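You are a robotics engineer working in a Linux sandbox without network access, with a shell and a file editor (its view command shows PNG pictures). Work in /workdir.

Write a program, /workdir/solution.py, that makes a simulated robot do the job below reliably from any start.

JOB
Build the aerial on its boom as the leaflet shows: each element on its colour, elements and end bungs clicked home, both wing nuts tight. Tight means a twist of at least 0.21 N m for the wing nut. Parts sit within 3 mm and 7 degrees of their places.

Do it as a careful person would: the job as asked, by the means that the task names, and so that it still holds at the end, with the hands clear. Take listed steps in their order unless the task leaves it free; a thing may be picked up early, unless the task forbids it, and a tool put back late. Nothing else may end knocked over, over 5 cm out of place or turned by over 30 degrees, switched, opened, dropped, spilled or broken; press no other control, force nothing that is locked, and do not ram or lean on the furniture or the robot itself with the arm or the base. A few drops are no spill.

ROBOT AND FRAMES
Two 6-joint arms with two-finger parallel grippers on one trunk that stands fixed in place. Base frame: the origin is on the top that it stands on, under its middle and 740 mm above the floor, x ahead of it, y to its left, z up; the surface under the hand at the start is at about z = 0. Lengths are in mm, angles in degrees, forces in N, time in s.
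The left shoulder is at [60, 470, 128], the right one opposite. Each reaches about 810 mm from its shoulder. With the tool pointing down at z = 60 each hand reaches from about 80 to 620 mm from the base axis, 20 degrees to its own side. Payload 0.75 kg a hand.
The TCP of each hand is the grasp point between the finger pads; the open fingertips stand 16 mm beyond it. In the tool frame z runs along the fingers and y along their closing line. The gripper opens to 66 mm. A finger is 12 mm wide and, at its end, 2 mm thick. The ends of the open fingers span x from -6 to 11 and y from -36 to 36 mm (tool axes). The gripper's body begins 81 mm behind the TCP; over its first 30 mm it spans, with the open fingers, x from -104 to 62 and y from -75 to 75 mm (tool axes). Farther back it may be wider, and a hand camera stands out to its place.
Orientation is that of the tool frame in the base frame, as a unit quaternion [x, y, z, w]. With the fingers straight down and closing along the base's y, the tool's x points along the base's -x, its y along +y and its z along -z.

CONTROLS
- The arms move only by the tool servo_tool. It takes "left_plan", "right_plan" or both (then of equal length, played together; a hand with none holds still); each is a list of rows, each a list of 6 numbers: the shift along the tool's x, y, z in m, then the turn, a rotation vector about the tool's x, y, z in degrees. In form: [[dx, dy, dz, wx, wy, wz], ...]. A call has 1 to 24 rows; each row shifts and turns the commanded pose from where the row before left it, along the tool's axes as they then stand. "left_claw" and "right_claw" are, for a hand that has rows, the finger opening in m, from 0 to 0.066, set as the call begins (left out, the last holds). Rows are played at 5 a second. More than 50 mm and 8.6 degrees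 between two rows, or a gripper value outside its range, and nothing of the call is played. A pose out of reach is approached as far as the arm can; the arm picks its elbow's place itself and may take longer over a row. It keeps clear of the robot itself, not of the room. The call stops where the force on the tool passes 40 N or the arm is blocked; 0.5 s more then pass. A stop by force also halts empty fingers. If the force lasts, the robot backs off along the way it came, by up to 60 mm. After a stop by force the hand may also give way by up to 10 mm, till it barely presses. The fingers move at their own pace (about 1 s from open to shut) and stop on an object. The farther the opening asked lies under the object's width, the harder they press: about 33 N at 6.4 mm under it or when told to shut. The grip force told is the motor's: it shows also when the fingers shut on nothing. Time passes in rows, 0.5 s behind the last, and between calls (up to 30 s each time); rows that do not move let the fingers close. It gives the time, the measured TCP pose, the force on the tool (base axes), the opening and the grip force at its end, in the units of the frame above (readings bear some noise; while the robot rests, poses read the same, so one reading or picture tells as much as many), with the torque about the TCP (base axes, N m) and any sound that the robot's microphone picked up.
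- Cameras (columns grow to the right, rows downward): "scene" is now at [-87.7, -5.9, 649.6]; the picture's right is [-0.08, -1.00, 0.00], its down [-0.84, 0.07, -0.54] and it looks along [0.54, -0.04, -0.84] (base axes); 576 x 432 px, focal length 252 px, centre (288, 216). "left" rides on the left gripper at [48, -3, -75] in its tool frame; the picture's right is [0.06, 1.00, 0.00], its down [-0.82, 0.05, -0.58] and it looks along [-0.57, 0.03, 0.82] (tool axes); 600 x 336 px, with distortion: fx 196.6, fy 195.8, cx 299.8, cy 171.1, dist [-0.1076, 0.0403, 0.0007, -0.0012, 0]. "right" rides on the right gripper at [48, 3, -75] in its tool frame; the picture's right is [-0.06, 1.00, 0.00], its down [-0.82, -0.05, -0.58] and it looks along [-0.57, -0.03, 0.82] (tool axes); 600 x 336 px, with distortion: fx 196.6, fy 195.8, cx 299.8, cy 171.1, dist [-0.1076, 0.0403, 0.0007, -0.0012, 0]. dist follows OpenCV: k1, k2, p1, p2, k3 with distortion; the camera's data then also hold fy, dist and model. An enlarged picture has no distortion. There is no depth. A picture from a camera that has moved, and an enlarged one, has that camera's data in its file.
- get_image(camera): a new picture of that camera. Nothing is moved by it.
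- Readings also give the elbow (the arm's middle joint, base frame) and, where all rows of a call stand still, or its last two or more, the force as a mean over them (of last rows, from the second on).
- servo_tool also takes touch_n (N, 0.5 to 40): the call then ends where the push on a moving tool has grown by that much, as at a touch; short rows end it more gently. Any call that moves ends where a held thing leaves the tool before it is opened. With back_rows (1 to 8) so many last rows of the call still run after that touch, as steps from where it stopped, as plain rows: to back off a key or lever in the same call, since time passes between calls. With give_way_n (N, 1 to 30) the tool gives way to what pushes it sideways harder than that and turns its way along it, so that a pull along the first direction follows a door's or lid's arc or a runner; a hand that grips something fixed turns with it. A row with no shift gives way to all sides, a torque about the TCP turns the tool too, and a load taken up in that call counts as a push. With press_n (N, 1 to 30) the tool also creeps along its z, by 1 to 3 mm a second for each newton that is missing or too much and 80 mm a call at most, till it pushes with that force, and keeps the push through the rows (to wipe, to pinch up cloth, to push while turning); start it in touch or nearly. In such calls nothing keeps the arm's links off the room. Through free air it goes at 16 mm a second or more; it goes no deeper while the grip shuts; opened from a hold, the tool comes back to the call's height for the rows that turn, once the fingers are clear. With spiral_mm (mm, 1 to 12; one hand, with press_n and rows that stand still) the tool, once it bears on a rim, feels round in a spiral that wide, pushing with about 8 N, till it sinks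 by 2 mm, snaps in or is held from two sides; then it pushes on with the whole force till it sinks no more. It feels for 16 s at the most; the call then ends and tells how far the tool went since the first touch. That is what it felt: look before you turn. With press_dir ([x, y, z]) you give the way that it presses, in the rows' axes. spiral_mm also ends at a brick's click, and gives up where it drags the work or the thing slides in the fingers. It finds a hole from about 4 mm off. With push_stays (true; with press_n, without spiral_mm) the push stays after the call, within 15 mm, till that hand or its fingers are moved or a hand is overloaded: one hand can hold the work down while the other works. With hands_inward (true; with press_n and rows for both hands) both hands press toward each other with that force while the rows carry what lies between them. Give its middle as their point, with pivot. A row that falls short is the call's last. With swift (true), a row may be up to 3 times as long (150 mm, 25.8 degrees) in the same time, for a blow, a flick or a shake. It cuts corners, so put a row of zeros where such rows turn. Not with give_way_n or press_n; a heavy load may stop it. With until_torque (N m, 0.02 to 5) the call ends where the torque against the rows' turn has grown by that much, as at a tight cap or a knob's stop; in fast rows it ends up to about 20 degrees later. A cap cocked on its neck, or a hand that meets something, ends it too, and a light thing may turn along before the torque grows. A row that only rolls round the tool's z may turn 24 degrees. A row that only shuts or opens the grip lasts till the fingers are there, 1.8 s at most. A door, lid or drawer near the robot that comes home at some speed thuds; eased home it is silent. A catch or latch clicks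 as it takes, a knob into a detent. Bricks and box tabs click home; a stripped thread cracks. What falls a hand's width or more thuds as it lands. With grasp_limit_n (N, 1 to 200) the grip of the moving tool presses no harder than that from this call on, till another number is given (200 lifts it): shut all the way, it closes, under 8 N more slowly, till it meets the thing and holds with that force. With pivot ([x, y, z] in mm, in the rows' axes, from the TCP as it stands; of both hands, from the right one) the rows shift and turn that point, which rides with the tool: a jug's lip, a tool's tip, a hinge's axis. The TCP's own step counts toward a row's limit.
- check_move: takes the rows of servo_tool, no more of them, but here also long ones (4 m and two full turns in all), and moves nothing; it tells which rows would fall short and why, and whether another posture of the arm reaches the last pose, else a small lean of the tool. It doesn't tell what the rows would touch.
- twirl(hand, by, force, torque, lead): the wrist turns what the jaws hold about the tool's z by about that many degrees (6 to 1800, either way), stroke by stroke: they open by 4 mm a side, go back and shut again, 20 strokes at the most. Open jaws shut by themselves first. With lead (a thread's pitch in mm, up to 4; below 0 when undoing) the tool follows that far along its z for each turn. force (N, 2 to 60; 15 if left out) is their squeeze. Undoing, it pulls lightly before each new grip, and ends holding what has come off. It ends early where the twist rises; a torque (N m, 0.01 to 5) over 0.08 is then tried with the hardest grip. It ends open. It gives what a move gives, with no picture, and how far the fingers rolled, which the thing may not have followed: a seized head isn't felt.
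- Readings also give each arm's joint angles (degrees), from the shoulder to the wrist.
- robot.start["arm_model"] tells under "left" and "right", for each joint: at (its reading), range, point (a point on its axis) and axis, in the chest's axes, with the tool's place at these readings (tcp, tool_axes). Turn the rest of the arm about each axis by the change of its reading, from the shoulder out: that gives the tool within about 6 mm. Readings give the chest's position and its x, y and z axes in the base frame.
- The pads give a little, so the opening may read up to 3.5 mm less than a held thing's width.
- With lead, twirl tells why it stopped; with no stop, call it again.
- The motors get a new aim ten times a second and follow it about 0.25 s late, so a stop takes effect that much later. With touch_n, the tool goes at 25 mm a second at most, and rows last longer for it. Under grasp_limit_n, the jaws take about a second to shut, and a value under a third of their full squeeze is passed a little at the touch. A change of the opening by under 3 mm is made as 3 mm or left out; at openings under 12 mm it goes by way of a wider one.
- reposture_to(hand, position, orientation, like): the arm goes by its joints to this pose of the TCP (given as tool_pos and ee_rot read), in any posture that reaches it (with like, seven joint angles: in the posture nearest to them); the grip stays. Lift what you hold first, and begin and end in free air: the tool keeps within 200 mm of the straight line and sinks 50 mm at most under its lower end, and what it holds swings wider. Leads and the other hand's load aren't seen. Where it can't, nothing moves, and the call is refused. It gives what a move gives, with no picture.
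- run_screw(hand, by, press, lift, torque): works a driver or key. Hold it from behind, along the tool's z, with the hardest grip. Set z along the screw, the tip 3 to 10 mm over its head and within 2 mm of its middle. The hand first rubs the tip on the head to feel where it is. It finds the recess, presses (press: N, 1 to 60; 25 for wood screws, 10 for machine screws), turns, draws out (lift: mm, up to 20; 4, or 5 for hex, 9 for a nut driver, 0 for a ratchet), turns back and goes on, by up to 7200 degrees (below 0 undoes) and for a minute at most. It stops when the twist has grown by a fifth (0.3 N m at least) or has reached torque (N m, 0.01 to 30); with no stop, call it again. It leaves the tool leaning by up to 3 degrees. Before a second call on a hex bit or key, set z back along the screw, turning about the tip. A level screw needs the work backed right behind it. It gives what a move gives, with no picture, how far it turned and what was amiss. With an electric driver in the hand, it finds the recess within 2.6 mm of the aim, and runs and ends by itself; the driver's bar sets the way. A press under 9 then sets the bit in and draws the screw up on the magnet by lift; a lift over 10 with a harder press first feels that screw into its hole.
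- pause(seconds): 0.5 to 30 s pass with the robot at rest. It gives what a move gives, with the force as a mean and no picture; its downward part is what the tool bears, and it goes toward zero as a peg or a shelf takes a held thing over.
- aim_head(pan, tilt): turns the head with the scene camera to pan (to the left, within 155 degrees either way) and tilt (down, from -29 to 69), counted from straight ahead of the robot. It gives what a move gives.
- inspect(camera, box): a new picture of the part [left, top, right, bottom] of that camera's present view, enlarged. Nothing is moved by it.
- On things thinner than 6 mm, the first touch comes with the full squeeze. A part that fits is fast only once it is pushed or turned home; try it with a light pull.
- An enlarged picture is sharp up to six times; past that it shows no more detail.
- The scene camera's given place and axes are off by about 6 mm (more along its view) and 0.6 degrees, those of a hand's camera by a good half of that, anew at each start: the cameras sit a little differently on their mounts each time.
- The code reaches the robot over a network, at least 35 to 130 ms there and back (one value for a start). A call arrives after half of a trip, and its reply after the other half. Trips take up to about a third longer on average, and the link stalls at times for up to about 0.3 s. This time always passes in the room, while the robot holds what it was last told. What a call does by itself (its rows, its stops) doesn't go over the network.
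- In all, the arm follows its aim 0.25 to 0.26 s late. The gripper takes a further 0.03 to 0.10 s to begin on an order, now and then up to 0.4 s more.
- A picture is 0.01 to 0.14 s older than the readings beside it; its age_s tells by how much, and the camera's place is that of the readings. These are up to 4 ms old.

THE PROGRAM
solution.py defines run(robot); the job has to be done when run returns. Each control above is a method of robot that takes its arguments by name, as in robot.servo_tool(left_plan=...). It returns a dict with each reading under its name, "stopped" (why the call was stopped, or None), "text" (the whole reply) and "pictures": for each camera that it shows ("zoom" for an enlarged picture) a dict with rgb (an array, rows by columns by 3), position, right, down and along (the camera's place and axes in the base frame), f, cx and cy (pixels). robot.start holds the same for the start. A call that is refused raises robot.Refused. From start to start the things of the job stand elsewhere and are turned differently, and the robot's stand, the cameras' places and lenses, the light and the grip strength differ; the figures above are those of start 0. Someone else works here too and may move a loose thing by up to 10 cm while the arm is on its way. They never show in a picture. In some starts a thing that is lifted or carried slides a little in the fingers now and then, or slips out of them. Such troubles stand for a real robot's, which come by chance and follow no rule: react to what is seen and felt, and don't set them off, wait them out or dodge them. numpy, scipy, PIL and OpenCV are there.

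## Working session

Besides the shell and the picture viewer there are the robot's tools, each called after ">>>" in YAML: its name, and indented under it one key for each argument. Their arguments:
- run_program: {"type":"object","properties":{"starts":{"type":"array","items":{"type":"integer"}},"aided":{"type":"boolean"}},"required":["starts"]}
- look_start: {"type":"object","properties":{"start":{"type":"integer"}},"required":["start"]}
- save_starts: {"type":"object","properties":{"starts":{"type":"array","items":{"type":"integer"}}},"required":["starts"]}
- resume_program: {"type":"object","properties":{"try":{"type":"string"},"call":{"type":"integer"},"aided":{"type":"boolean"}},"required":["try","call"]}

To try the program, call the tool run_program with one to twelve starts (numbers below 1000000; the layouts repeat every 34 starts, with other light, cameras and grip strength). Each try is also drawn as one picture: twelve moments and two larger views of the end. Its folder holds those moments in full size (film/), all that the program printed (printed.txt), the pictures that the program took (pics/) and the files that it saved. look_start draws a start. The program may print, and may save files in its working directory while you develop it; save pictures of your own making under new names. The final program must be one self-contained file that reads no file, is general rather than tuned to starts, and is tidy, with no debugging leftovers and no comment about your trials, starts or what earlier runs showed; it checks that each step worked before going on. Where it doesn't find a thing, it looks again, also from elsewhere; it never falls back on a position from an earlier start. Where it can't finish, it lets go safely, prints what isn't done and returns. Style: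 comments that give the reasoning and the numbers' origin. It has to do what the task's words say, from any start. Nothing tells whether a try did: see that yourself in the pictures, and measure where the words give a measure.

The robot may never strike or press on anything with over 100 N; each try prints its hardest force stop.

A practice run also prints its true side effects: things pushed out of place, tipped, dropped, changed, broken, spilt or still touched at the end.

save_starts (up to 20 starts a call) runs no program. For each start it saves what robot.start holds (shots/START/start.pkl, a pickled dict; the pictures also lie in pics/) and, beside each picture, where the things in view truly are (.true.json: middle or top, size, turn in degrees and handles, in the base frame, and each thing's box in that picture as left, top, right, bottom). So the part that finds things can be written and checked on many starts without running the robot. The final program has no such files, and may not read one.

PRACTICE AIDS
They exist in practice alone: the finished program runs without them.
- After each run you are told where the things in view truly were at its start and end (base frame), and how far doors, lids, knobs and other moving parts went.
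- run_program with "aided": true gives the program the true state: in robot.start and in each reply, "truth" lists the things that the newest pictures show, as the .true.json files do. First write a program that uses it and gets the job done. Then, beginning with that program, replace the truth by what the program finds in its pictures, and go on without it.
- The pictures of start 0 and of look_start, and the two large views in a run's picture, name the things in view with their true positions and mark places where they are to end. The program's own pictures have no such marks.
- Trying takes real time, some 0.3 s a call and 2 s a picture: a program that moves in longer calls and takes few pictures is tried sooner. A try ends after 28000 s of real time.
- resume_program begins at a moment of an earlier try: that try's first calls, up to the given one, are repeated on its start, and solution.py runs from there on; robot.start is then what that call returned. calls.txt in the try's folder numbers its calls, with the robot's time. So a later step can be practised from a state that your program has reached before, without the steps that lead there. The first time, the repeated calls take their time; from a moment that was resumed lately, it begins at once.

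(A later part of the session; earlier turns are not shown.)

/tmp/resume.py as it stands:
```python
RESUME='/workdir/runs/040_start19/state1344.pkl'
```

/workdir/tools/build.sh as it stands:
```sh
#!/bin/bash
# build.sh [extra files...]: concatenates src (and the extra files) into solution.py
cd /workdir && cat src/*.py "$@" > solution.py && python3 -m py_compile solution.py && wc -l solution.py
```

```bash
cd /workdir && cat src/60_plan.py src/30_parts.py
```

```text
# ---------------------------------------------------------------------------------------------
# Planning: keeping clear of things, and the chain of holds that brings a part to its place
# ---------------------------------------------------------------------------------------------

LOOK_BACK = 45.0        # a part is looked at from this far back along the fingers
PLAY = 14.0             # the fingers open this much wider than what they take

# The robot's own feet and the post of its head, from the scene picture. The post and the
# shoulders are made as thick as the space that check_move keeps the hands out of.
ROBOT_FEET = Shape([(rod((0, 0, 0), (0, 0, 30), 48), "black"),
                    (rod((0, 0, 0), (-60, 0, 400), 36), "black")]
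                   + [(solid, "black") for y in (470, -470) for solid in (
                       rod((60, y, 0), (60, y, 10), 103), rod((60, y, 0), (60, y, 165), 85),
                       box((-150, 60), (y - 60, y + 60), (0, 80)))])
FEET_CLOUD = ROBOT_FEET.cloud(8.0)


def headroom(tool, opening):
    """How far a hand has to be raised from this pose to stay 1 mm above the table."""
    return max(0.0, 1.0 - carry(tool, hand_shape(round(opening)).corners)[:, 2].min())


class Obstacles:
    """The surfaces of some things and of the robot's feet, from a height up, as points."""

    def __init__(self, things, above=-99.0):
        clouds = [carry(thing.pose, thing.kind.cloud) for thing in things if thing.pose is not None]
        points = np.vstack(clouds + [FEET_CLOUD])
        points = points[points[:, 2] > above]
        self.points, self.tree = points[np.argsort(points[:, 1])], cKDTree(points)

    def room(self, shape, pose, enough):
        """How far a shape is from the nearest of them, as far as `enough`."""
        corners = carry(pose, shape.corners)
        low, high = corners.min(0) - enough, corners.max(0) + enough
        near = self.points[slice(*np.searchsorted(self.points[:, 1], (low[1], high[1])))]
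        near = carry(inv(pose), near[((near > low) & (near < high)).all(1)])
        near = near[((near > shape.low - enough) & (near < shape.high + enough)).all(1)]
        return shape.distance(near).min(initial=enough)

    def clear(self, shape, pose, margin, floor=0.0):
        """Whether a shape keeps `margin` from all of them, and stays over the height `floor`."""
        return (carry(pose, shape.corners)[:, 2].min() >= floor
                and self.room(shape, pose, margin + 0.1) >= margin)

    def arm_clear(self, arm, tool, opening, margin, floor=0.0, strict=True):
        """The same for a hand and its forearm, which is taken as 45 mm in radius."""
        joints = arm.joints_for(tool)
        if strict and leeway(joints) < 0:
            return False
        if not self.clear(hand_shape(round(opening)), tool, margin, floor):
            return False
        elbow = carry(arm.shoulder @ turn(z=joints[0]) @ turn(y=joints[1]), UPPER_ARM)
        wrist = carry(tool, (0, 0, -WRIST_TO_TCP))
        return self.tree.query(np.linspace(wrist, elbow, 8)[:6])[0].min() > 45 + margin

    def can_take(self, arm, tool, hold, margin):
        """Whether the open hand can come in along its fingers to this pose, and rise from it
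        without passing the wrist's singularity."""
        rise = np.array([raised(tool @ shift(z=-back), height)
                         for back in (0, LOOK_BACK) for height in (20, 45, 70)])
        if (arm.joints_for(rise)[:, 4] < JOINT_LOW[4] - 3).any():
            return False
        return all(self.arm_clear(arm, tool @ shift(z=-back), hold.width + PLAY, margin, -3.0)
                   for back in (0, 15, 30, LOOK_BACK))

    def ways_out(self, part, lifting=True):
        """The ways to lift a part, the shortest first: straight up, or first sideways from under
        the boom. Without `lifting` they end on the table, 30 mm clear of everything."""
        def room(motion):
            return self.room(part.shape, motion @ part.pose, 31)

        def step(x=0.0, y=0.0, z=0.0, yaw=0.0):
            return np.array([x, y, z, 0, 0, yaw])

        # Raised by 8 mm, a rod that lay on the cradle's rail is midway between it and the boom.
        low = max((8, 4), key=lambda z: min(room(shift(z=z)), 3)) if lifting else 2
        margin = min(2, room(shift(z=low)) - 0.5)
        asides = [step(*carry(turn(z=angle), reach * X)[:2], low, yaw) for reach in range(0, 181, 20)
                  for angle in range(0, 360 if reach else 1, 20) for yaw in (0, 30, -30, 60, -60)]
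        for aside in sorted(asides, key=lambda step: np.linalg.norm(step * (1, 1, 0, 0, 0, 3))):
            moved = aside[:2].any() or aside[5]
            rise = motions(part, aside, aside + step(z=60 - low)) if lifting else []
            if (all(room(motion) >= (5 if moved else margin) for motion in rise)
                    and (lifting or room(motions(part, aside, aside)[0]) > 30)):
                slide = motions(part, step(z=low), aside)
                if all(room(motion) >= margin for motion in slide):
                    yield [shift(z=low)] + slide + rise

    def way_out(self, arm, tool, opening, ways):
        """The first of these ways on which the arm is clear too, or None."""
        return next((way for way in ways if all(self.arm_clear(arm, motion @ tool, opening, 1, -9)
                                                for motion in way[::-1])), None)


def motions(part, start, end):
    """The motions, 8 mm or 4 degrees apart, between two steps of a part about its middle."""
    middle = shift(*part.middle)
    count = int(max(np.linalg.norm((end - start)[:3]) / 8, abs(end - start)[5] / 4)) + 1
    return [nudge(middle, step) @ inv(middle) for step in np.linspace(start, end, count + 1)[1:]]


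Move = collections.namedtuple("Move", "arm hold taken put")


class Route:
    """Finds the next move of a part: the arm, the hold, the part's pose as that hold sees it,
    and where on the table to put it down again (None if it can be mounted straight away).

    For a part that is put aside, `later` also has what will be in the way when its turn comes."""

    def __init__(self, arms, part, obstacles, margin, later=None):
        self.part, self.obstacles, self.margin, self.later = part, obstacles, margin, later
        self.grips = list(itertools.product(arms, part.kind.holds))
        self.around, self.ways = later or obstacles, itertools.islice(obstacles.ways_out(part), 40)
        self.places, self.known = None, {}

    def lay_out(self, goal, rests):
        """Places to put the part down, well inside the table's edges, the handiest first."""
        grid = np.array(list(itertools.product(range(110, 501, 30), range(-500, 401, 30), [10.0])))
        room = self.around.tree.query(grid)[0]
        cost = (np.linalg.norm(grid - self.part.middle, axis=1)
                + 0.5 * np.linalg.norm(grid - goal[:3, 3], axis=1) - 4 * np.minimum(room, 90))
        turned = np.array([turn(z=yaw) @ rest for yaw in range(0, 360, 30) for rest in rests])
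        spots = [shift(*grid[k, :2]) for k in np.argsort(cost) if room[k] > 35]
        self.places, self.known = (np.array(spots)[:, None] @ turned).reshape(-1, 4, 4), {}

    def reach(self, number):
        """For each place, and each way round of the part, whether this grip is handy there."""
        if number not in self.known:
            arm, hold = self.grips[number]
            tools = self.places[:, None] @ (np.array(self.part.kind.alike) @ hold.tool)
            handy = tools[..., 2, 2] < -0.6
            handy[handy] = leeway(arm.joints_for(tools[handy])) > 10
            self.known[number] = handy
        return self.known[number]

    def pose_for(self, number, k):
        """The part's pose at place k as this grip sees it; None if something is in the way."""
        arm, hold = self.grips[number]
        for way in np.flatnonzero(self.reach(number)[k]):
            pose = self.places[k] @ self.part.kind.alike[way]
            if self.around.can_take(arm, pose @ hold.tool, hold, self.margin + 4):
                return pose
            self.reach(number)[k, way] = False
        return None

    def meeting(self, number, onward):
        """Where this grip can put the part down for one of the grips `onward` to take it."""
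        shape = self.part.shape
        # A tall part has to leave room for what is carried past it, too.
        margin = 45 if shape.high[2] > 40 and self.later else 15
        either = np.any([self.reach(other).any(1) for other in onward], 0)
        for k in np.flatnonzero(self.reach(number).any(1) & either)[:600]:
            if all(self.around.clear(shape, raised(self.places[k], z), margin, -1)
                   for z in (0, 20, 40)):
                pose = self.pose_for(number, k)
                if pose is not None and any(self.pose_for(o, k) is not None for o in onward):
                    return pose
        return None

    def takings(self):
        """The grips that can take the part where it lies, the least strained first. One that has
        failed twice is passed over."""
        found = []
        for (number, (arm, hold)), way in itertools.product(enumerate(self.grips),
                                                           self.part.kind.alike):
            tool = self.part.pose @ way @ hold.tool
            lift = headroom(tool, hold.width + PLAY)
            if (tool[2, 2] < -0.6 and lift < 2.5 and self.part.tries[arm, id(hold)] < 2
                    and self.obstacles.can_take(arm, raised(tool, lift), hold, self.margin)):
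                ease = min(leeway(arm.joints_for(tool)), 25) - 100 * (hold.use == "free") - 20 * lift
                found.append((-ease, number, self.part.pose @ way))
        return [taking[1:] for taking in sorted(found, key=lambda taking: taking[0])]

    def liftable(self, number, pose):
        arm, hold = self.grips[number]
        self.ways, ways = itertools.tee(self.ways)
        return self.obstacles.way_out(arm, pose @ hold.tool, hold.width, ways) is not None

    def next_move(self, goal, can_mount):
        """Searches back from the grips that can mount the part, one putting-down at a time."""
        takings = self.takings()
        drags = [taking for taking in takings if self.grips[taking[0]][1].use == "drag"]
        takings = [taking for taking in takings if self.grips[taking[0]][1].use != "drag"]
        onward = [number for number, (arm, hold) in enumerate(self.grips)
                  if hold.use == "mount" and can_mount(arm, inv(hold.tool))]
        for number, pose in takings:
            if number in onward and not self.later and self.liftable(number, pose):
                return Move(*self.grips[number], pose, None)
        self.lay_out(goal, self.part.kind.rests[:2])
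        reached = set(onward)
        while takings and onward:
            for number, pose in takings:
                put = self.meeting(number, onward)
                if put is not None and self.liftable(number, pose):
                    return Move(*self.grips[number], pose, put)
            onward = [number for number, (_, hold) in enumerate(self.grips)
                      if hold.use in ("mount", "move") and number not in reached
                      and self.meeting(number, onward) is not None]
            reached.update(onward)
        for number, pose in drags if reached and not takings and self.margin < 3 else ():
            arm, hold = self.grips[number]
            way = self.obstacles.way_out(arm, pose @ hold.tool, hold.width,
                                         self.obstacles.ways_out(self.part, lifting=False))
            if way is not None:
                return Move(arm, hold, pose, way[-1] @ pose)
        return None

    def place_for_held(self, arm):
        """Where the held part can be laid on a face, or else just be lowered as it hangs."""
        kind, held = self.part.kind, len(self.grips)
        onward = [number for number, (_, hold) in enumerate(self.grips)
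                  if hold.use in ("mount", "move")]
        self.grips.append((arm, Hold(inv(arm.grip), arm.width, "move")))
        self.lay_out(self.part.pose, kind.rests[:2])
        place = self.meeting(held, onward)
        if place is None:
            hanging = kind.on_table(DOWN @ arm.grip)
            lift = headroom(hanging @ inv(arm.grip), arm.width + PLAY)
            self.lay_out(self.part.pose, [raised(hanging, lift)])
            place = self.meeting(held, [held])
        return place


# ---------------------------------------------------------------------------------------------
# The parts, measured from close pictures. Each has its origin under its hole (or its middle),
# z up and x along the boom, as it sits when the aerial is built.
# ---------------------------------------------------------------------------------------------

SIDES = (1, -1)
UP = (0, 0, 1)
ELEMENT_LENGTHS = {"red": 176, "yellow": 164, "green": 152, "blue": 140, "white": 128}

# The boom's origin is on the table under its middle; x points to the white band.
BOOM_END, BOOM_TOP, BOOM_AXIS = 240.0, 45.0, 37.5
BANDS = {colour: -1.0 + 47.25 * k for k, colour in enumerate(ELEMENT_LENGTHS)}
LONG_STUD, SHORT_STUD = (-69.4, 83.0), (-183.2, 60.0)         # x, and the height of the tip


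def element_shape(colour):
    half = ELEMENT_LENGTHS[colour] / 2
    solids = [(box(18, 22, (13.5, 24), 1.0), colour), (box(18, 22, (9, 13.5), 0.3), colour),
              (rod((0, 8 - half, 18.6), (0, half - 8, 18.6), 3), "rod")]
    for s in SIDES:
        leg = [(s * 11, 0), (s * 11, 9), (s * 8, 9), (s * 8, 2), (s * 9.5, 0)]
        solids += [(plate(leg, 0, (-9, 9)), colour),
                   (rod((0, s * (half - 8), 18.6), (0, s * half, 18.6), 3.2), colour)]
    return Shape(solids, [(ring((0, 0, 9), UP, 3.1), (0, 0, -1))])


def nut_shape():
    wing = np.array([(6, 2.45), (12, 5), (16.5, 13.1), (14.5, 18.1), (9.4, 17.6), (4.8, 9)])
    solids = [(rod((0, 0, 0), (0, 0, 9.1), 6.8, 24), "steel")]
    solids += [(plate(wing * (s, 1), 1, (-1.7, 1.7)), "steel") for s in SIDES]
    return Shape(solids, [(ring((0, 0, 0), UP, 3.9), (0, 0, -1)), (ring((0, 0, 9.1), UP, 2.9), UP)])


def bung_shape():
    """Unlike the others, this has its origin under its head, with the spigot along z."""
    spigot = np.vstack([box(9.7, 9.7, (14, 22.2)), box(7.8, 7.8, (24.1, 24.2))[1::2]])
    return Shape([(box(17, 17, (0, 14), 1.5), "black"), (spigot, "black")])


def drilled_shape(width, height, paint):
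    return Shape([(box(width, width, (0, height)), paint)], [(ring((0, 0, height), UP, 3.3), UP)])


def dipole_shape():
    solids = [(box(44, 44, (9, 13), 0.3), "black")]
    bend = np.radians(np.linspace(0, 180, 7))
    for s in SIDES:
        rib = [(s * 14, 13), (s * 16.6, 13), (s * 16.6, 18.1), (s * 14.8, 18.1)]
        solids += [(plate(rib, axis, (-12.1, 12.1)), "black") for axis in (0, 1)]
        solids += [(box(44, (s * 8.1, s * 11.1), (0, 9)), "black"),
                   (rod((s * 14.1, -97.5, 10), (s * 14.1, 97.5, 10), 3), "rod")]
        arc = np.c_[14.1 * np.cos(bend), s * (97.5 + 14.1 * np.sin(bend)), np.full(7, 10.0)]
        solids += [(rod(a, b, 3, 12), "rod") for a, b in zip(arc, arc[1:])]
    return Shape(solids, [(ring((0, 0, 13), UP, 3.4), UP)])


def reflector_shape():
    solids = [(box((-18, 50), 22, (9, 13.5)), "black"),
              (box((36.5, 46.5), 22, (13.5, 84), 1.0), "black")]
    solids += [(box((-18, 50), (s * 8, s * 11), (0, 9)), "black") for s in SIDES]
    for z in (22, 50, 78):
        solids.append((rod((41.5, -118, z), (41.5, 118, z), 3), "rod"))
        solids += [(rod((41.5, s * 118, z), (41.5, s * 125, z), 3.2), "black") for s in SIDES]
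    return Shape(solids, [(ring((0, 0, 13.5), UP, 3.3), UP)])


def stud_solid(x, tip):
    """Both are 5 mm thick. The long one ends in a dome, the short one in a chamfer."""
    dome = [(2.5, 2.5), (1.6, 2.3), (0.8, 1.8), (0.2, 1.0), (0, 0)]
    end = dome if (x, tip) == LONG_STUD else [(0.9, 2.5), (0, 1.6)]
    return np.vstack([ring((x, 0, tip - back), UP, radius)
                      for back, radius in [(tip - BOOM_TOP, 2.5)] + end]), "steel"


def boom_shape():
    solids = [(box(2 * BOOM_END, 15, (30, BOOM_TOP), 0.4), "steel"),
              stud_solid(*LONG_STUD), stud_solid(*SHORT_STUD)]
    for colour, x in BANDS.items():
        peg = np.vstack([rod((x, 0, BOOM_TOP), (x, 0, 47), 2.1), ring((x, 0, 49), UP, 1.3)])
        solids += [(box((x - 11.7, x + 11.7), 15.2, (29.9, 45.1)), colour), (peg, "steel")]
    mouth = 5.4 * np.array([(-1, -1), (1, -1), (1, 1), (-1, 1)]) + (0, BOOM_AXIS)
    return Shape(solids, [(plate(mouth, 0, (s * BOOM_END,)), (s, 0, 0)) for s in SIDES])


def cradle_shape():
    solids = [(box(450, 23.5, (0, 9.5), 1.0), "wood")]
    for s in SIDES:
        solids.append((box((s * 208, s * 224), 60, (0, 30), 1.0), "wood"))
        solids += [(box((s * 208, s * 224), (k * 9, k * 18), (30, 42)), "wood") for k in SIDES]
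    return Shape(solids)


def finger_solids(opening):
    """In the tool's frame: wedges whose tips, 10 mm wide, stand 16.5 mm beyond the TCP."""
    def section(side, z, xs, ys):
        return [(x, side * (opening / 2 + y), z) for x in xs for y in ys]
    return [(section(s, 16.5, (-2.6, 7.3), (0.1, 2)) + section(s, -53.4, (-27, 21), (6.9, 33.8)),
             "black") for s in SIDES]


@functools.cache
def hand_shape(opening):
    """The whole gripper, for keeping clear. All but the fingers has 4 mm added, as a small error
    of tilt counts for more back there."""
    root = [(-34, -58), (-27, -42), (29, -42), (36, -58), (26, -81), (-26, -81)]
    housing = [(-36, -108), (-83, -84), (-104, -94), (-110, -122), (-72, -146), (-36, -139)]
    camera = [(34, -80), (55, -68), (69, -84), (55, -103), (34, -98)]
    body = [plate(root, 1, (s * (opening / 2 + 3), s * (opening / 2 + 36))) for s in SIDES]
    body += [box((-40, 37), 158, (-132, -77)), plate(housing, 1, (-28, 28)),
             plate(camera, 1, (-20, 20)), box((-44, 58), 90, (-240, -128))]
    return Shape(finger_solids(opening) + [(points, "black") for points in body])


def leaflet_shape():
    """A folded card that stands on the table, its front toward -x."""
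    return Shape([(plate([(-96, 0), (96, 0), (0, 265)], 1, (-210, 210)), "white")])


# A hold is the tool's pose in the part's frame, and the width that the fingers close on.
# `use` is "mount" for the hold that fits the part, "move" for one that turns it over or hands
# it on, "free" for one that only gets it out of a tight place, and "drag" for one that does so
# along the table, being unsafe for lifting.
Hold = collections.namedtuple("Hold", "tool width use")
FINGERTIPS = (2.3, 0, 16.5)         # the middle between their ends, in the tool's frame
X, Y, Z = np.eye(3)


def holds(tips, closing, approach, width, use="move", leans=()):
    """Both ways round of a hold whose fingertips end at `tips`. Leant about the closing line,
    it also reaches parts that lie far out or under something."""
    approach = approach / np.linalg.norm(approach)
    for across, lean in itertools.product((closing, -closing), (0, *leans)):
        tool = shift(*tips)
        tool[:3, :3] = np.column_stack([np.cross(across, approach), across, approach])
        tool = tool @ turn(*lean * Y * (across @ closing)) @ inv(shift(*FINGERTIPS))
        yield Hold(tool, width, "free" if lean and use != "drag" else use)


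class Kind:
    """What parts of one sort share. `folds` is how many turns about z look alike, and `rests`
    are the turns that put each stable face down."""

    def __init__(self, shape, folds=1, rests=(turn(),), hold_lists=(), spacing=3.0, roll=0.0):
        self.shape, self.cloud, self.roll = shape, shape.cloud(spacing), roll
        main = Shape([(shape.solids[0], "")])
        self.core = main.middle + 0.7 * (main.cloud(4.0) - main.middle)
        self.alike = [turn(z=360 * k / folds) for k in range(folds)]
        self.holds = list(itertools.chain(*hold_lists))
        self.rests = [self.on_table(rest) for rest in rests]

    def on_table(self, pose):
        """The pose, turned like this one, that touches the table with its middle over the origin."""
        pose = shift(*-carry(pose, self.shape.middle)) @ pose
        return raised(pose, -carry(pose, self.shape.corners)[:, 2].min())

    def nearest(self, pose, like):
        """Of the poses that look the same as this one, the nearest to `like`."""
        return min((pose @ way for way in self.alike), key=lambda other: apart(other, like)[1])


# A part is turned over by a slanted hold: taken with the hand leaning 45 degrees one way, it is
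# put down with the hand leaning 45 degrees the other. Fingertips end 2 mm or more off the table.
LEANS = (18, -18, 32, -32)


def element_kind(colour):
    hold_lists = [holds((0, 0, 12), X, -Z, 18, "mount", LEANS),
                  holds((2.5, 0, 2), Y, -X - Z, 22), holds((-5, 0, 5.5), Y, -X, 22, leans=LEANS),
                  holds((-2, 0, 8), Y, Z - X, 22)]
    for along in (34, -34, 52, -52):
        hold_lists += [holds((-6, along, 18.6), Z, -X, 6, "free", (20, -20)),
                       holds((0, along, 11), X, -Z, 6, "free")]
    return Kind(element_shape(colour), 2, [turn(), turn(y=-90), turn(x=180)], hold_lists)


def nut_kind():
    """Pinched from tip to tip a wing nut rocks and shoots out. So it is mounted by its boss, and
    turned over by one wing, whose edges are parallel, 8.2 mm apart and 29 degrees off its axis."""
    hold_lists = [holds((0, 0, 2.5), Y, -Z, 13.6, "mount", LEANS)]
    up = turn(x=119.5)[2, :3]           # when it has tipped over on to the ends of its wings
    for side in SIDES:
        across, _, along = turn(y=29 * side)[:3, :3].T
        middle, level = 3.95 * side * across, across - (across @ up) * up
        hold_lists += [holds(middle + 14.5 * along - 1.5 * Y, across, -Y - 1.15 * along, 8.2),
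                       holds(middle + 16.5 * along - 3.5 * Y, across, -Y, 8.2, leans=LEANS),
                       holds(middle + 14.5 * along - 3 * up, level / np.linalg.norm(level), -up,
                             8.2, "free", (18, -18))]
    hold_lists.append(holds((0, -3.5, 10.5), X, -Y, 33, "drag", (20, -20, 35, -35, 48, -48)))
    # On its side it can roll 17 degrees either way before a wing touches the table. It can also
    # stand on the lower edge of one wing.
    rests = [turn()] + [turn(x=90) @ turn(z=roll) for roll in (0, 17, -17)]
    return Kind(nut_shape(), 2, rests + [turn(x=119.5), turn(y=44)], hold_lists, roll=12)


def bung_kind():
    return Kind(bung_shape(), 4, [turn(), turn(x=90)],
                [holds((0, -5, 7), X, -Y, 17, "mount", LEANS), holds((0, -2, 5.5), X, -Y - Z, 17),
                 holds((0, 0, 3.5), X, -Z, 17, leans=LEANS)])


def drilled_kind(width, height, paint):
    """These lie on a side only after a fall."""
    return Kind(drilled_shape(width, height, paint), 4, [turn(), turn(x=90)],
                [holds((0, 0, 6), X, -Z, width, "mount", LEANS),
                 holds((0, 0, height / 3), X, -Y - Z, width),
                 holds((0, 0, height / 2), X, -Y, width, leans=LEANS)])


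def dipole_kind():
    return Kind(dipole_shape(), 2, hold_lists=[holds((0, 0, 4), Y, -Z, 44, "mount", (18, -18)),
                                               holds((0, 0, 5), X, -Z, 44, "free", LEANS)])


def reflector_kind():
    """It is mounted by its upright. If it falls on its back, it is righted by its foot."""
    return Kind(reflector_shape(), 1, [turn(), turn(y=87.5)],
                [holds((41.5, 0, 62), X, -Z, 10, "mount", LEANS),
                 holds((12, 0, 6), Y, X - Z, 22, "free", (8, -8))])


# Where a part belongs: the poses in the boom's frame that will do, the height of the tip of the
# peg or stud that it goes over, and the height in the part at which the hole for that begins.
Home = collections.namedtuple("Home", "seats tip roof", defaults=(None, None))


class Thing:
    def __init__(self, name, kind, home=None):
        self.name, self.kind, self.shape, self.home = name, kind, kind.shape, home
        self.on_stud = home is not None and home.tip in (LONG_STUD[1], SHORT_STUD[1])
        self.pose = None                # in the base frame; None while it is not found
        self.seat = None                # its pose in the boom's frame, once it is mounted
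        self.done = False               # mounted, and tight if it is a nut
        self.last_seen = None           # where its middle was before it was lost
        self.fallen = False             # whether it may lie propped on something since then
        self.mirages = []               # places where it seemed to be, but a hand didn't see it
        self.tries = collections.Counter()      # of each grip, since it was last in a hand

    @property
    def middle(self):
        return carry(self.pose, self.shape.middle)

    @property
    def rests(self):
        if not self.fallen:
            return self.kind.rests
        return [self.kind.on_table(turn(x, y) @ rest) for rest in self.kind.rests
                for x, y in ((0, 0), (17, 0), (-17, 0), (10, 22), (-10, 22), (10, -22), (-10, -22))]

    def spread(self, pose):
        """How far it may be from a rough pose on the table; a round part can roll too."""
        axis = np.r_[0, 0, 0, pose[:3, 2]]
        deviations = (12, 12, 20, 8, 8, 6) if self.fallen else (6, 6, 2, 1.5, 1.5, 6)
        return np.diag(np.square(deviations)) + self.kind.roll ** 2 * np.outer(axis, axis)

    def lose(self, mirage=False):
        """Only the long parts can catch on the boom if they fall."""
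        self.fallen |= self.shape.radius > 40 and carry(self.pose, self.shape.corners)[:, 2].min() > 15
        self.last_seen, self.pose, self.seat, self.done = self.middle, None, None, False
        self.mirages += [self.last_seen] * mirage


def all_things():
    """The parts in the leaflet's order, then what stays where it is."""
    def part(name, kind, seat, *peg):
        return Thing(name, kind, Home([seat @ way for way in kind.alike], *peg))

    def on_stud(name, kind, stud, z, roof):
        return part(name, kind, shift(stud[0], 0, z), stud[1], roof)

    bung, nut = bung_kind(), nut_kind()
    things = [part(name, bung, shift(side * (BOOM_END + 14), 0, BOOM_AXIS) @ turn(y=-90 * side))
              for name, side in zip(("first bung", "second bung"), SIDES)]
    things += [part(colour + " element", element_kind(colour), shift(x, 0, 36), 49, 9)
               for colour, x in BANDS.items()]
    things += [on_stud("dipole", dipole_kind(), LONG_STUD, 36, 9),
               on_stud("block", drilled_kind(26, 16.7, "brass"), LONG_STUD, 49, 0),
               on_stud("cover", drilled_kind(41, 21.8, "orange"), LONG_STUD, 49, 19),
               on_stud("reflector", reflector_kind(), SHORT_STUD, 36, 9)]
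    # A nut slides 6.5 mm down its stud before the thread takes; its wings may stand any way.
    things += [Thing(name, nut, Home([shift(x, 0, tip - 6.5) @ turn(z=yaw)
                                      for yaw in range(0, 360, 45)], tip, 0))
               for name, (x, tip) in (("first nut", LONG_STUD), ("second nut", SHORT_STUD))]
    things += [Thing("boom", Kind(boom_shape())), Thing("cradle", Kind(cradle_shape())),
               Thing("leaflet", Kind(leaflet_shape(), spacing=8.0))]
    return {thing.name: thing for thing in things}
```

```bash
cd /workdir && cat exp/dbg.py exp/state.py tools/x.sh tools/r.sh; ls runs | tail -20; ls runs/043_start41 | head -30
```

```text
import os
np.set_printoptions(precision=2, suppress=True, linewidth=200)
_dbg=[0]
def debug_view(view,items,label):
    im=view.rgb.copy()
    for n,(shape,pose) in enumerate(items):
        for u in Outline(view,shape,pose,spacing=4,limit=1500).pixels:
            x,y=np.round(u).astype(int); im[y,x]=[(0,255,0),(255,0,255),(0,255,255),(255,255,0)][n%4]
    _dbg[0]+=1; cv2.putText(im,'%d %s'%(_dbg[0],label),(3,14),0,.5,(255,255,0),1)
    cv2.imwrite('v%03d.jpg'%_dbg[0],im[...,::-1],[1,88]); print('[v%d]'%_dbg[0],end='')
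    if KEEP_VIEWS: pickle.dump(dict(label=label,rgb=cv2.imencode('.png',view.rgb)[1],focal=view.focal,centre=view.centre,frame=view.frame,pose=items[0][1],blockers=[(s.solids,p,m) for s,p,m in view.blockers]),open('v%03d.pkl'%_dbg[0],'wb'))
KEEP_VIEWS=True
import pickle, re
class Spy:
    """logs every call"""
    KNOWN=('tool_pos','ee_rot','wrist_force','torque','gripper_width','gripper_force','joint angles','elbow','chest','head pan','time','text','pictures','stopped','truth','joints allow','mean force','stops so far')
    def __init__(s,robot):
        s._r=robot; s.start=robot.start; s.Refused=robot.Refused; s.n=0; s.f=open('log.txt','w'); s.loud=False; s.truth={}; s.t=0
    def __getattr__(s,name):
        fn=getattr(s._r,name)
        def call(**kw):
            r=fn(**kw); s.n+=1
            o={k:(len(v) if k.endswith('plan') else np.round(v,3).tolist() if isinstance(v,(float,list,tuple,np.ndarray)) else v) for k,v in kw.items()}
            line='#%d [%.0f] %s %s'%(s.n,_time.time()-_t0,name,o)
            sides=[h for h in('left','right') if h+'_plan' in kw or kw.get('hand')==h]
            for h in sides:
                line+=' t=%.0f p=%s q=%s F=%s T=%s w=%.1f g=%.0f'%(r['time'],np.array(r[h+'_tool_pos']),np.array(r[h+'_joint angles']),np.array(r.get(h+'_mean force',r[h+'_wrist_force'])),np.array(r[h+'_torque']),r[h+'_gripper_width'],r[h+'_gripper_force'])
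            extra={k:v for k,v in r.items() if not any(x in k for x in s.KNOWN) and k not in('age_s',)}
            if extra: line+=' EXTRA %s'%extra
            if r.get('stopped'): line+=' STOP '+r['stopped']
            told=[l for l in r['text'].split('\n') if not re.match(r'(time|left|right|chest|head pan|truth|stops so|stopped)',l.strip())] if name not in('inspect','get_image') else []
            told=[l for l in told if l.strip() and not re.match(r'\s*(played|all) ',l)]
            s.f.write(line+' | '+' / '.join(told)[:600]+'\n'); s.f.flush()
            if s.loud and name not in('inspect','get_image') or 'passed its limit' in (r.get('stopped') or ''): print('   ',line,'|',' / '.join(told)[:400])
            s.last=r; s.t=r.get('time',s.t)
            return r
        return call

import time as _time
_t0=_time.time()
def tell(robot,*names,cam='scene'):
    r=robot.get_image(camera=cam); tr=r.get('truth') or []; tr=tr['things'] if isinstance(tr,dict) else tr
    for t in tr:
        if any(n in t['name'] for n in names): print('   TRUTH',t['name'],t['centre'],t['yaw'],t.get('tilt'),{k:v for k,v in t.items() if k not in('name','centre','yaw','tilt','box','size')})
def save_state(b,robot):
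    pickle.dump(({k:(t.pose,t.seat) for k,t in b.things.items()},[{k:(v.name if k=='held' and v else v) for k,v in a.__dict__.items() if k!='robot'} for a in b.arms],robot.n,(b.head.error,b.head.lens),
       {k:v for k,v in b.__dict__.items() if k not in('robot','things','arms','head','parts','boom','cradle','stand')}),open('state%d.pkl'%robot.n,'wb'))
    print('STATE',robot.n,'wall %.0f'%(_time.time()-_t0),'cpu %.0f'%_time.process_time(),'sim %.0f'%getattr(robot,'t',0))
def load_state(robot,path):
    T,A,robot.n,H,rest=pickle.load(open(path,'rb'))
    real=Arm.__init__
    def fake(self,robot,side): pass
    Arm.__init__=fake; b=Builder(robot); Arm.__init__=real
    for k,(p,s) in T.items(): b.things[k].pose,b.things[k].seat,b.things[k].done=p,s,s is not None and 'nut' not in k
    for k in DONE: b.things[k].done=True
    b.head.error,b.head.lens=H; b.__dict__.update(rest)
    r=robot.pause(seconds=.5)
    for a,d in zip(b.arms,A):
        a.clicked=False; a.__dict__.update(d); a.robot=robot; a.held=b.things.get(a.held); a.note(r)
    return b
RESUME=None
DONE=()
DEBUG_TROUBLES=4
#!/bin/bash
/workdir/tools/build.sh exp/dbg.py exp/state.py "$@"
#!/bin/bash
# r.sh runs/NNN_startK/stateN.pkl : debug build that resumes
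echo "RESUME='/workdir/$1'" > /tmp/resume.py; shift; /workdir/tools/x.sh /tmp/resume.py "$@"
035_start19
036_start1
037_start1
038_start1
039_start16
039_start19
040_start16
040_start19
040_start8
040_start9
041_start9
042_start19
043_start37
043_start38
043_start41
043_start42
043_start43
043_start44
043_start48
043_start53
calls.txt
film
film.png
log.txt
pics
printed.txt
solution.py
state109.pkl
state181.pkl
state232.pkl
state264.pkl
state294.pkl
state367.pkl
state413.pkl
state459.pkl
state549.pkl
state79.pkl
v001.jpg
v001.pkl
v002.jpg
v002.pkl
v003.jpg
v003.pkl
v004.jpg
v004.pkl
v005.jpg
v005.pkl
v006.jpg
v006.pkl
v007.jpg
```

```bash
cd /workdir && cat runs/043_start41/printed.txt | cut -c1-230 | head -150
```

```text
[v1]stand 0.6911619431243001 [0.   0.   0.52 0.19 0.01 0.  ]
[v2]leaflet 0.93 0.53 [641.59  57.45] [ 1.59 -4.55 -0.38 -0.03 -0.04 -0.89]
[v3]  search reflector [396. 191.] 0.17 0.0
[v4]  search reflector [112. 245.] 0.64 0.63
[v5]  search dipole [396. 191.] 0.65 0.65
[v6]  search red element [ 371. -325.] 0.66 0.64
[v7]  search yellow element [261. -50.] 0.2 0.19
[v8]  search yellow element [452. -93.] 0.8 0.76
[v9]  search green element [ 274. -235.] 0.67 0.67
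[v10]  search blue element [ 205. -360.] 0.72 0.72
[v11]  search white element [ 481. -227.] 0.77 0.77
[v12]  search cover [ 112. -103.] 0.9 0.89
[v13]  search block [261. -50.] 0.89 0.89
[v14]  search first bung [213. 220.] 0.82 0.82
[v15]  search second bung [164.  -8.] 0.87 0.87
[v16]  search first nut [  88. -222.] 0.62 0.57
[v17]  search second nut [ 186. -427.] 0.65 0.62
[v18][v19][v20][v21][v22][v23][v24]calib left [-1.3  -0.19  0.04  2.89  2.71 -0.89 15.44  0.88  0.44  0.56  0.   -0.01  1.51 -0.17  0.45  0.1  -0.05 -0.01] [array([-0.4,  0.7, -0.5,  0.2, -0.2,  0.3]), array([ 0.3,  0. , -0.6, -0.
[v25][v26][v27][v28][v29][v30][v31]calib right [-0.58 -0.77  0.17  1.1   1.74 -0.85  8.9   2.    2.7  -0.17  0.94 -0.01  1.71 -0.16  0.2  -0.01 -0.45 -0.01] [array([ 0.5,  0.9,  0.2, -0.2,  0.8, -0.2]), array([-0.3, -0.9, -0.9,  0
STATE 79 wall 307 cpu 64 sim 209
[v32]  slide 0.84 [ 0.08  0.11 -0.03 -0.   -0.    0.  ] 0.0
MOVE 88 first bung right 10 move [213. 220.  12.] [240.  46.]
[v33]  spot first bung 0.91 [-0.71  0.69  2.14  0.04  0.21  0.69]
[v34]  spot first bung 0.79 [-0.04  0.11 -0.09  0.21  0.42  0.58]
  closed 15.8 17 [ 1.14  0.37 -0.96  0.37 -0.01 -0.12]
[v35]  grip first bung 0.81 [-0.7  -0.05 -0.84  0.02  0.01 -0.09] 15.8
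[v36]  grip first bung 0.86 [ 0.36  0.06 -0.36  0.07  0.55  0.14] 15.8
[v37]  spot first bung 0.89 [-1.1   0.62  0.94  0.28  0.44 -0.18]
STATE 109 wall 349 cpu 67 sim 262
[v38]  slide 0.83 [ 0.15 -0.01  0.01  0.   -0.    0.  ] 0.0
MOVE 119 first bung right 0 mount [229.  41.   9.] mount
[v39]  spot first bung 0.88 [-0.18 -0.35  0.13 -0.04 -0.17 -0.  ]
[v40]  spot first bung 0.87 [ 0.23  0.21  0.35 -0.08  0.01  0.01]
  closed 15.8 17 [-0.73  0.23  0.07  0.05  0.12  0.09]
[v41]  grip first bung 0.89 [ 0.85  0.03  0.52 -0.03 -0.05  0.09] 15.8
[v42]  grip first bung 0.79 [ 0.59 -0.   -1.16 -0.13 -1.46  0.2 ] 15.8
  aerial 0.87 [-6.   -0.07  0.11] [-0.02 -0.    0.16]
[v43]  boom 0.87 [-6.   -0.07  0.13] [-0.03 -0.    0.17]
  aerial 0.7 [6.91 0.04 0.87] [0.08 0.01 0.04]
[v44]  boom 0.72 [6.95 0.04 1.07] [0.12 0.01 0.06]
  aerial 0.85 [0.21 0.16 1.04] [ 0.04  0.07 -0.02]
[v45]  boom 0.87 [0.34 0.15 1.21] [ 0.05  0.1  -0.02]
  in [-0.29 -9.1  -3.08 -0.55  0.11 -0.01]
  push 4 [ 0.41 -8.61 -1.12 -1.11  0.36 -0.08] [0.1 0.2 0.1 0.  0.  0. ] [ -3.81 -19.36  -4.85] [-1.3   9.57  9.38] False
  push 10 [ 0.61 -8.21 -1.02 -1.11  0.36 -0.08] [0.2 0.3 0.2 0.  0.  0. ] [ -5.37 -28.49  -3.44] [-1.7  17.96  8.36] False
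  push 15 [ 0.82 -5.47  0.58 -0.54  0.6  -0.48] [0.68 0.78 0.21 0.   0.01 0.08] [ -5.34 -30.01  -0.45] [-0.58 22.82  4.2 ] False
  push 20 [ 1.55  2.82  3.66  1.08  0.26 -0.63] [ 0.46  0.07  0.   -0.4   0.28 -0.01] [ -1.48 -27.85   2.35] [ 1.59 26.21  3.78] False
  push 24 [ 0.5   6.49  3.65  1.47  0.17 -0.79] [-0.17 -2.35  0.04 -0.98  0.38  0.13] [ -0.48 -28.81  -0.64] [ 1.65 27.53  2.12] False
  push 27 [ 0.21  7.19  3.85  1.64  0.16 -0.79] [-0.21 -3.47  0.17 -1.22  0.3   0.28] [ -0.53 -32.29  -1.21] [ 3.32 27.9   0.65] False
  push 30 [ 0.53  8.19  4.32  1.88  0.08 -0.62] [-0.02 -5.29  0.46 -1.64  0.4   0.36] [  1.37 -33.18   0.04] [ 4.94 29.84 -2.36] False
[v46]  grip first bung 0.77 [ 9.63  0.   -4.6   0.08 39.15 -0.03] 15.6
Trying again: the first bung can't be mounted as it is held
[v47]  grip first bung 0.91 [  1.14  -0.02   1.29  -0.05 -13.47  -0.22] 15.6
[v48]  grip first bung 0.92 [ 0.09 -0.01 -0.25 -0.16 -0.06 -0.06] 15.6
[v49]  spot first bung 0.87 [-0.53 -0.38 -0.19  0.27  0.17 -0.11]
STATE 181 wall 465 cpu 73 sim 389
[v50]  slide 0.83 [-0.29  7.74 -0.32 -0.   -0.    0.  ] 6.2
MOVE 190 first bung right 0 mount [ 319. -260.    8.] mount
[v51]  spot first bung 0.87 [-0.17  0.42 -0.08 -0.04  0.01 -0.03]
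[v52]  spot first bung 0.89 [ 0.05 -0.01  0.44 -0.14  0.01 -0.04]
  closed 15.8 17 [-0.26 -0.17 -0.37 -0.2   0.02  0.03]
[v53]  grip first bung 0.91 [ 0.03  0.03 -0.31 -0.03  0.37  0.04] 15.8
[v54]  grip first bung 0.8 [ 0.23 -0.02 -0.39 -0.09 -0.4   0.11] 15.8
  aerial 0.86 [-7.96 -1.01 -0.53] [0.05 0.01 0.11]
[v55]  boom 0.85 [-7.96 -1.01 -0.63] [0.08 0.01 0.11]
  aerial 0.7 [ 8.76 -0.62  0.81] [ 0.09  0.04 -0.08]
[v56]  boom 0.69 [ 8.89 -0.64  0.95] [ 0.14  0.06 -0.07]
  aerial 0.84 [ 0.54 -0.79  1.11] [ 0.01  0.08 -0.04]
[v57]  boom 0.85 [ 0.67 -0.8   1.28] [ 0.01  0.11 -0.04]
  in [-0.86 -8.41 -2.25 -0.66  0.23 -0.16]
  push 4 [ 1.09 -4.41  0.9  -0.09  0.14 -0.31] [ 0.07  0.2   0.38 -0.08  0.08  0.16] [ -2.51 -13.76  -2.47] [-1.13  9.51  5.57] False
  push 10 [ 2.   -3.21  1.49  0.08  0.14 -0.39] [ 0.37  0.19  0.88 -0.07  0.08  0.25] [ -0.87 -18.52  -1.68] [-2.72 18.25  4.28] False
  push 15 [ 0.95  0.89  2.17  0.72  0.13 -0.63] [ 0.21 -0.31  1.04 -0.24  0.25  0.49] [ -1.42 -22.65  -1.78] [-1.62 22.99  3.62] True
  aerial 0.81 [-1.81  0.39  0.86] [-0.09  0.04  0.06]
[v58]  boom 0.81 [-1.8   0.36  0.93] [-0.08  0.04  0.05]
STATE 232 wall 543 cpu 77 sim 477
[v59]  slide 0.82 [ 0.12  0.59 -0.   -0.01 -0.    0.01] -1.7
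MOVE 241 second bung left 10 move [165.  -8.  12.] [164.  -0.]
[v60]  spot second bung 0.9 [-1.25 -0.57  0.86 -0.    0.06  0.55]
[v61]  spot second bung 0.83 [ 0.45  0.07  0.04 -0.04  0.3  -0.21]
  closed 15.8 17 [-0.41 -0.49  0.76 -0.36  0.01 -0.  ]
[v62]  grip second bung 0.85 [ 1.28  0.05  0.66  0.1  -0.13  0.02] 15.8
[v63]  grip second bung 0.91 [ 0.45 -0.02 -0.6  -0.05  0.85 -0.11] 15.8
Trying again: stopped in row 8 (left hand): the held thing left the tool; the commanded pose is now the measured one
STATE 264 wall 584 cpu 80 sim 536
[v64]  slide 0.82 [ 0.13  0.47 -0.02 -0.   -0.    0.01] -1.7
[v65]  search second bung [171. -22.] 0.88 0.88
MOVE 274 second bung left 10 move [171. -21.  12.] [164.  -0.]
[v66]  spot second bung 0.93 [-1.09 -1.15  0.78 -0.01 -0.   -0.03]
[v67]  spot second bung 0.82 [-0.27 -0.05  0.12 -0.13  0.33 -0.36]
  closed 15.8 17 [-0.62 -0.05 -0.45 -0.39 -0.02 -0.22]
[v68]  grip second bung 0.93 [ 0.34  0.06 -0.61  0.08  0.42 -0.15] 15.8
[v69]  grip second bung 0.87 [ 0.43 -0.02 -0.71 -0.08  0.26  0.04] 15.8
[v70]  spot second bung 0.88 [ 0.14 -0.15  1.23 -0.34  0.36 -0.04]
STATE 294 wall 624 cpu 84 sim 587
[v71]  slide 0.83 [ 0.06  0.49 -0.05 -0.   -0.    0.01] -1.7
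MOVE 303 second bung left 0 mount [170.  10.  10.] mount
[v72]  spot second bung 0.92 [ 0.49  1.34 -0.76 -0.01  0.06  0.16]
[v73]  spot second bung 0.92 [ 0.04 -0.35 -0.11  0.02  0.02  0.01]
  closed 15.8 17 [ 0.26  0.03 -1.07 -0.02 -0.33 -0.45]
[v74]  grip second bung 0.91 [-0.39  0.1  -1.07  0.03  0.54 -0.07] 15.8
[v75]  grip second bung 0.85 [ 0.03 -0.04  0.01 -0.05 -0.12 -0.01] 15.8
  aerial 0.85 [-0.77 -0.14  0.51] [-0.01  0.01  0.1 ]
[v76]  boom 0.85 [-0.78 -0.14  0.55] [0.   0.02 0.11]
  aerial 0.96 [-0.87 -0.2   0.32] [-0.02  0.01  0.13]
[v77]  boom 0.96 [-0.84 -0.2   0.39] [-0.03  0.01  0.15]
  aerial 0.9 [-0.33 -0.17  0.76] [0.02 0.03 0.15]
[v78]  boom 0.91 [-0.41 -0.18  0.87] [0.02 0.04 0.19]
  in [1.76 9.06 0.65 0.32 0.03 0.04]
  push 4 [ 1.37  6.64  0.58  0.58 -0.12  0.38] [ 0.56 -2.39  0.21 -0.48  0.17 -0.16] [-3.4  18.37 -0.17] [ -1.87 -13.94   3.88] False
  push 10 [ 2.23  5.9   1.02  0.41 -0.27  0.37] [ 0.85 -2.77  0.22 -0.47  0.34 -0.15] [-3.09 27.56 -2.22] [ -1.96 -20.96   5.27] False
  push 15 [ 2.2   5.59  1.11  0.33 -0.19  0.53] [ 0.94 -2.87  0.22 -0.47  0.34 -0.15] [-2.51 31.62 -0.81] [ -2.87 -27.78   2.93] False
  push 20 [-0.34 -3.38  1.56 -1.31  0.    1.05] [-0.22  0.06  1.06  0.26  0.57 -0.31] [-1.68 29.44 -0.8 ] [ -0.41 -28.89   1.61] False
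  push 24 [ 0.28 -7.81  3.69 -1.88 -0.07  0.89] [-0.17  3.35  1.14  0.9   0.4  -0.31] [-1.94 30.33 -1.02] [  0.62 -27.36   2.19] False
  push 27 [-0.23 -9.74  3.69 -2.29  0.01  1.29] [-0.44  4.75  1.95  1.23  0.39 -0.31] [-1.44 30.71  0.19] [  1.57 -30.14  -1.07] False
  push 30 [ -0.67 -11.54   4.22  -2.53   0.09   1.28] [-0.33  5.87  2.36  1.56  0.55 -0.47] [-0.51 32.6   0.12] [  2.95 -30.78  -1.86] False
[v79]  grip second bung 0.88 [  5.63   0.03   3.34  -0.1  -22.23   0.14] 15.8
[v80]  grip second bung 0.87 [ 0.08 -0.   -0.21 -0.02  0.05  0.  ] 15.8
  aerial 0.75 [-6.75 -0.61  0.59] [-0.12 -0.    0.12]
[v81]  boom 0.76 [-6.76 -0.61  0.62] [-0.15 -0.    0.15]
  aerial 0.52 [-6.   -0.57  0.33] [-0.04 -0.    0.08]
[v82]  boom 0.52 [-6.   -0.56  0.41] [-0.06 -0.    0.09]
  aerial 0.13 [-0.07 -0.76  0.23] [-0.02 -0.   -0.01]
Trying again: the boom can't be made out
[v83]  grip second bung 0.87 [ 0.05 -0.01 -0.08 -0.    0.18 -0.05] 15.8
[v84]  grip second bung 0.89 [-0.01 -0.    0.08 -0.    0.12  0.  ] 15.8
[v85]  spot second bung 0.89 [ 1.12 -1.15  0.56  0.19 -0.11 -0.07]
STATE 367 wall 742 cpu 90 sim 706
[v86]  slide 0.72 [-0.2  -6.12 -0.16 -0.01 -0.    0.02] -21.2
MOVE 377 second bung left 0 mount [321. 399.   9.] mount
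[v87]  spot second bung 0.94 [-0.1  -0.11 -0.27  0.3  -0.05 -0.07]
[v88]  spot second bung 0.93 [ 0.2  -0.19  0.37 -0.02  0.14  0.  ]
  closed 15.8 17 [-0.08 -1.04 -1.07  0.23 -0.24  0.16]
[v89]  grip second bung 0.94 [ 0.62  0.06 -0.65  0.05  0.31 -0.07] 15.8
[v90]  grip second bung 0.89 [ 0.18 -0.04 -0.25  0.02 -0.59 -0.05] 15.8
  aerial 0.73 [-0.66 -0.37  0.52] [-0.06 -0.01  0.18]
[v91]  boom 0.73 [-0.67 -0.37  0.58] [-0.09 -0.01  0.22]
  aerial 0.59 [-8.27 -0.66  0.15] [-0.02  0.    0.03]
[v92]  boom 0.6 [-8.3  -0.65  0.18] [-0.03  0.    0.03]
  aerial 0.18 [ 0.6  -0.7   0.15] [-0.01  0.01  0.03]
Trying again: the boom can't be made out
[v93]  grip second bung 0.94 [-0.11  0.01  0.15  0.02  0.49 -0.03] 15.8
[v94]  grip second bung 0.95 [-0.06  0.01  0.09 -0.01  0.12  0.01] 15.8
[v95]  spot second bung 0.93 [ 0.69  1.46  0.67  0.53 -0.08 -0.03]
STATE 413 wall 806 cpu 95 sim 780
[v96]  slide 0.72 [-0.28 -9.13 -0.21 -0.   -0.    0.01] -24.1
MOVE 423 second bung left 0 mount [321. 401.   9.] mount
[v97]  spot second bung 0.93 [ 0.01 -0.16 -0.07  0.04 -0.06 -0.  ]
[v98]  spot second bung 0.93 [ 0.1   0.23 -0.01 -0.05  0.09  0.05]
  closed 15.8 17 [-0.35 -0.23  0.6  -0.01 -0.16  0.01]
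```

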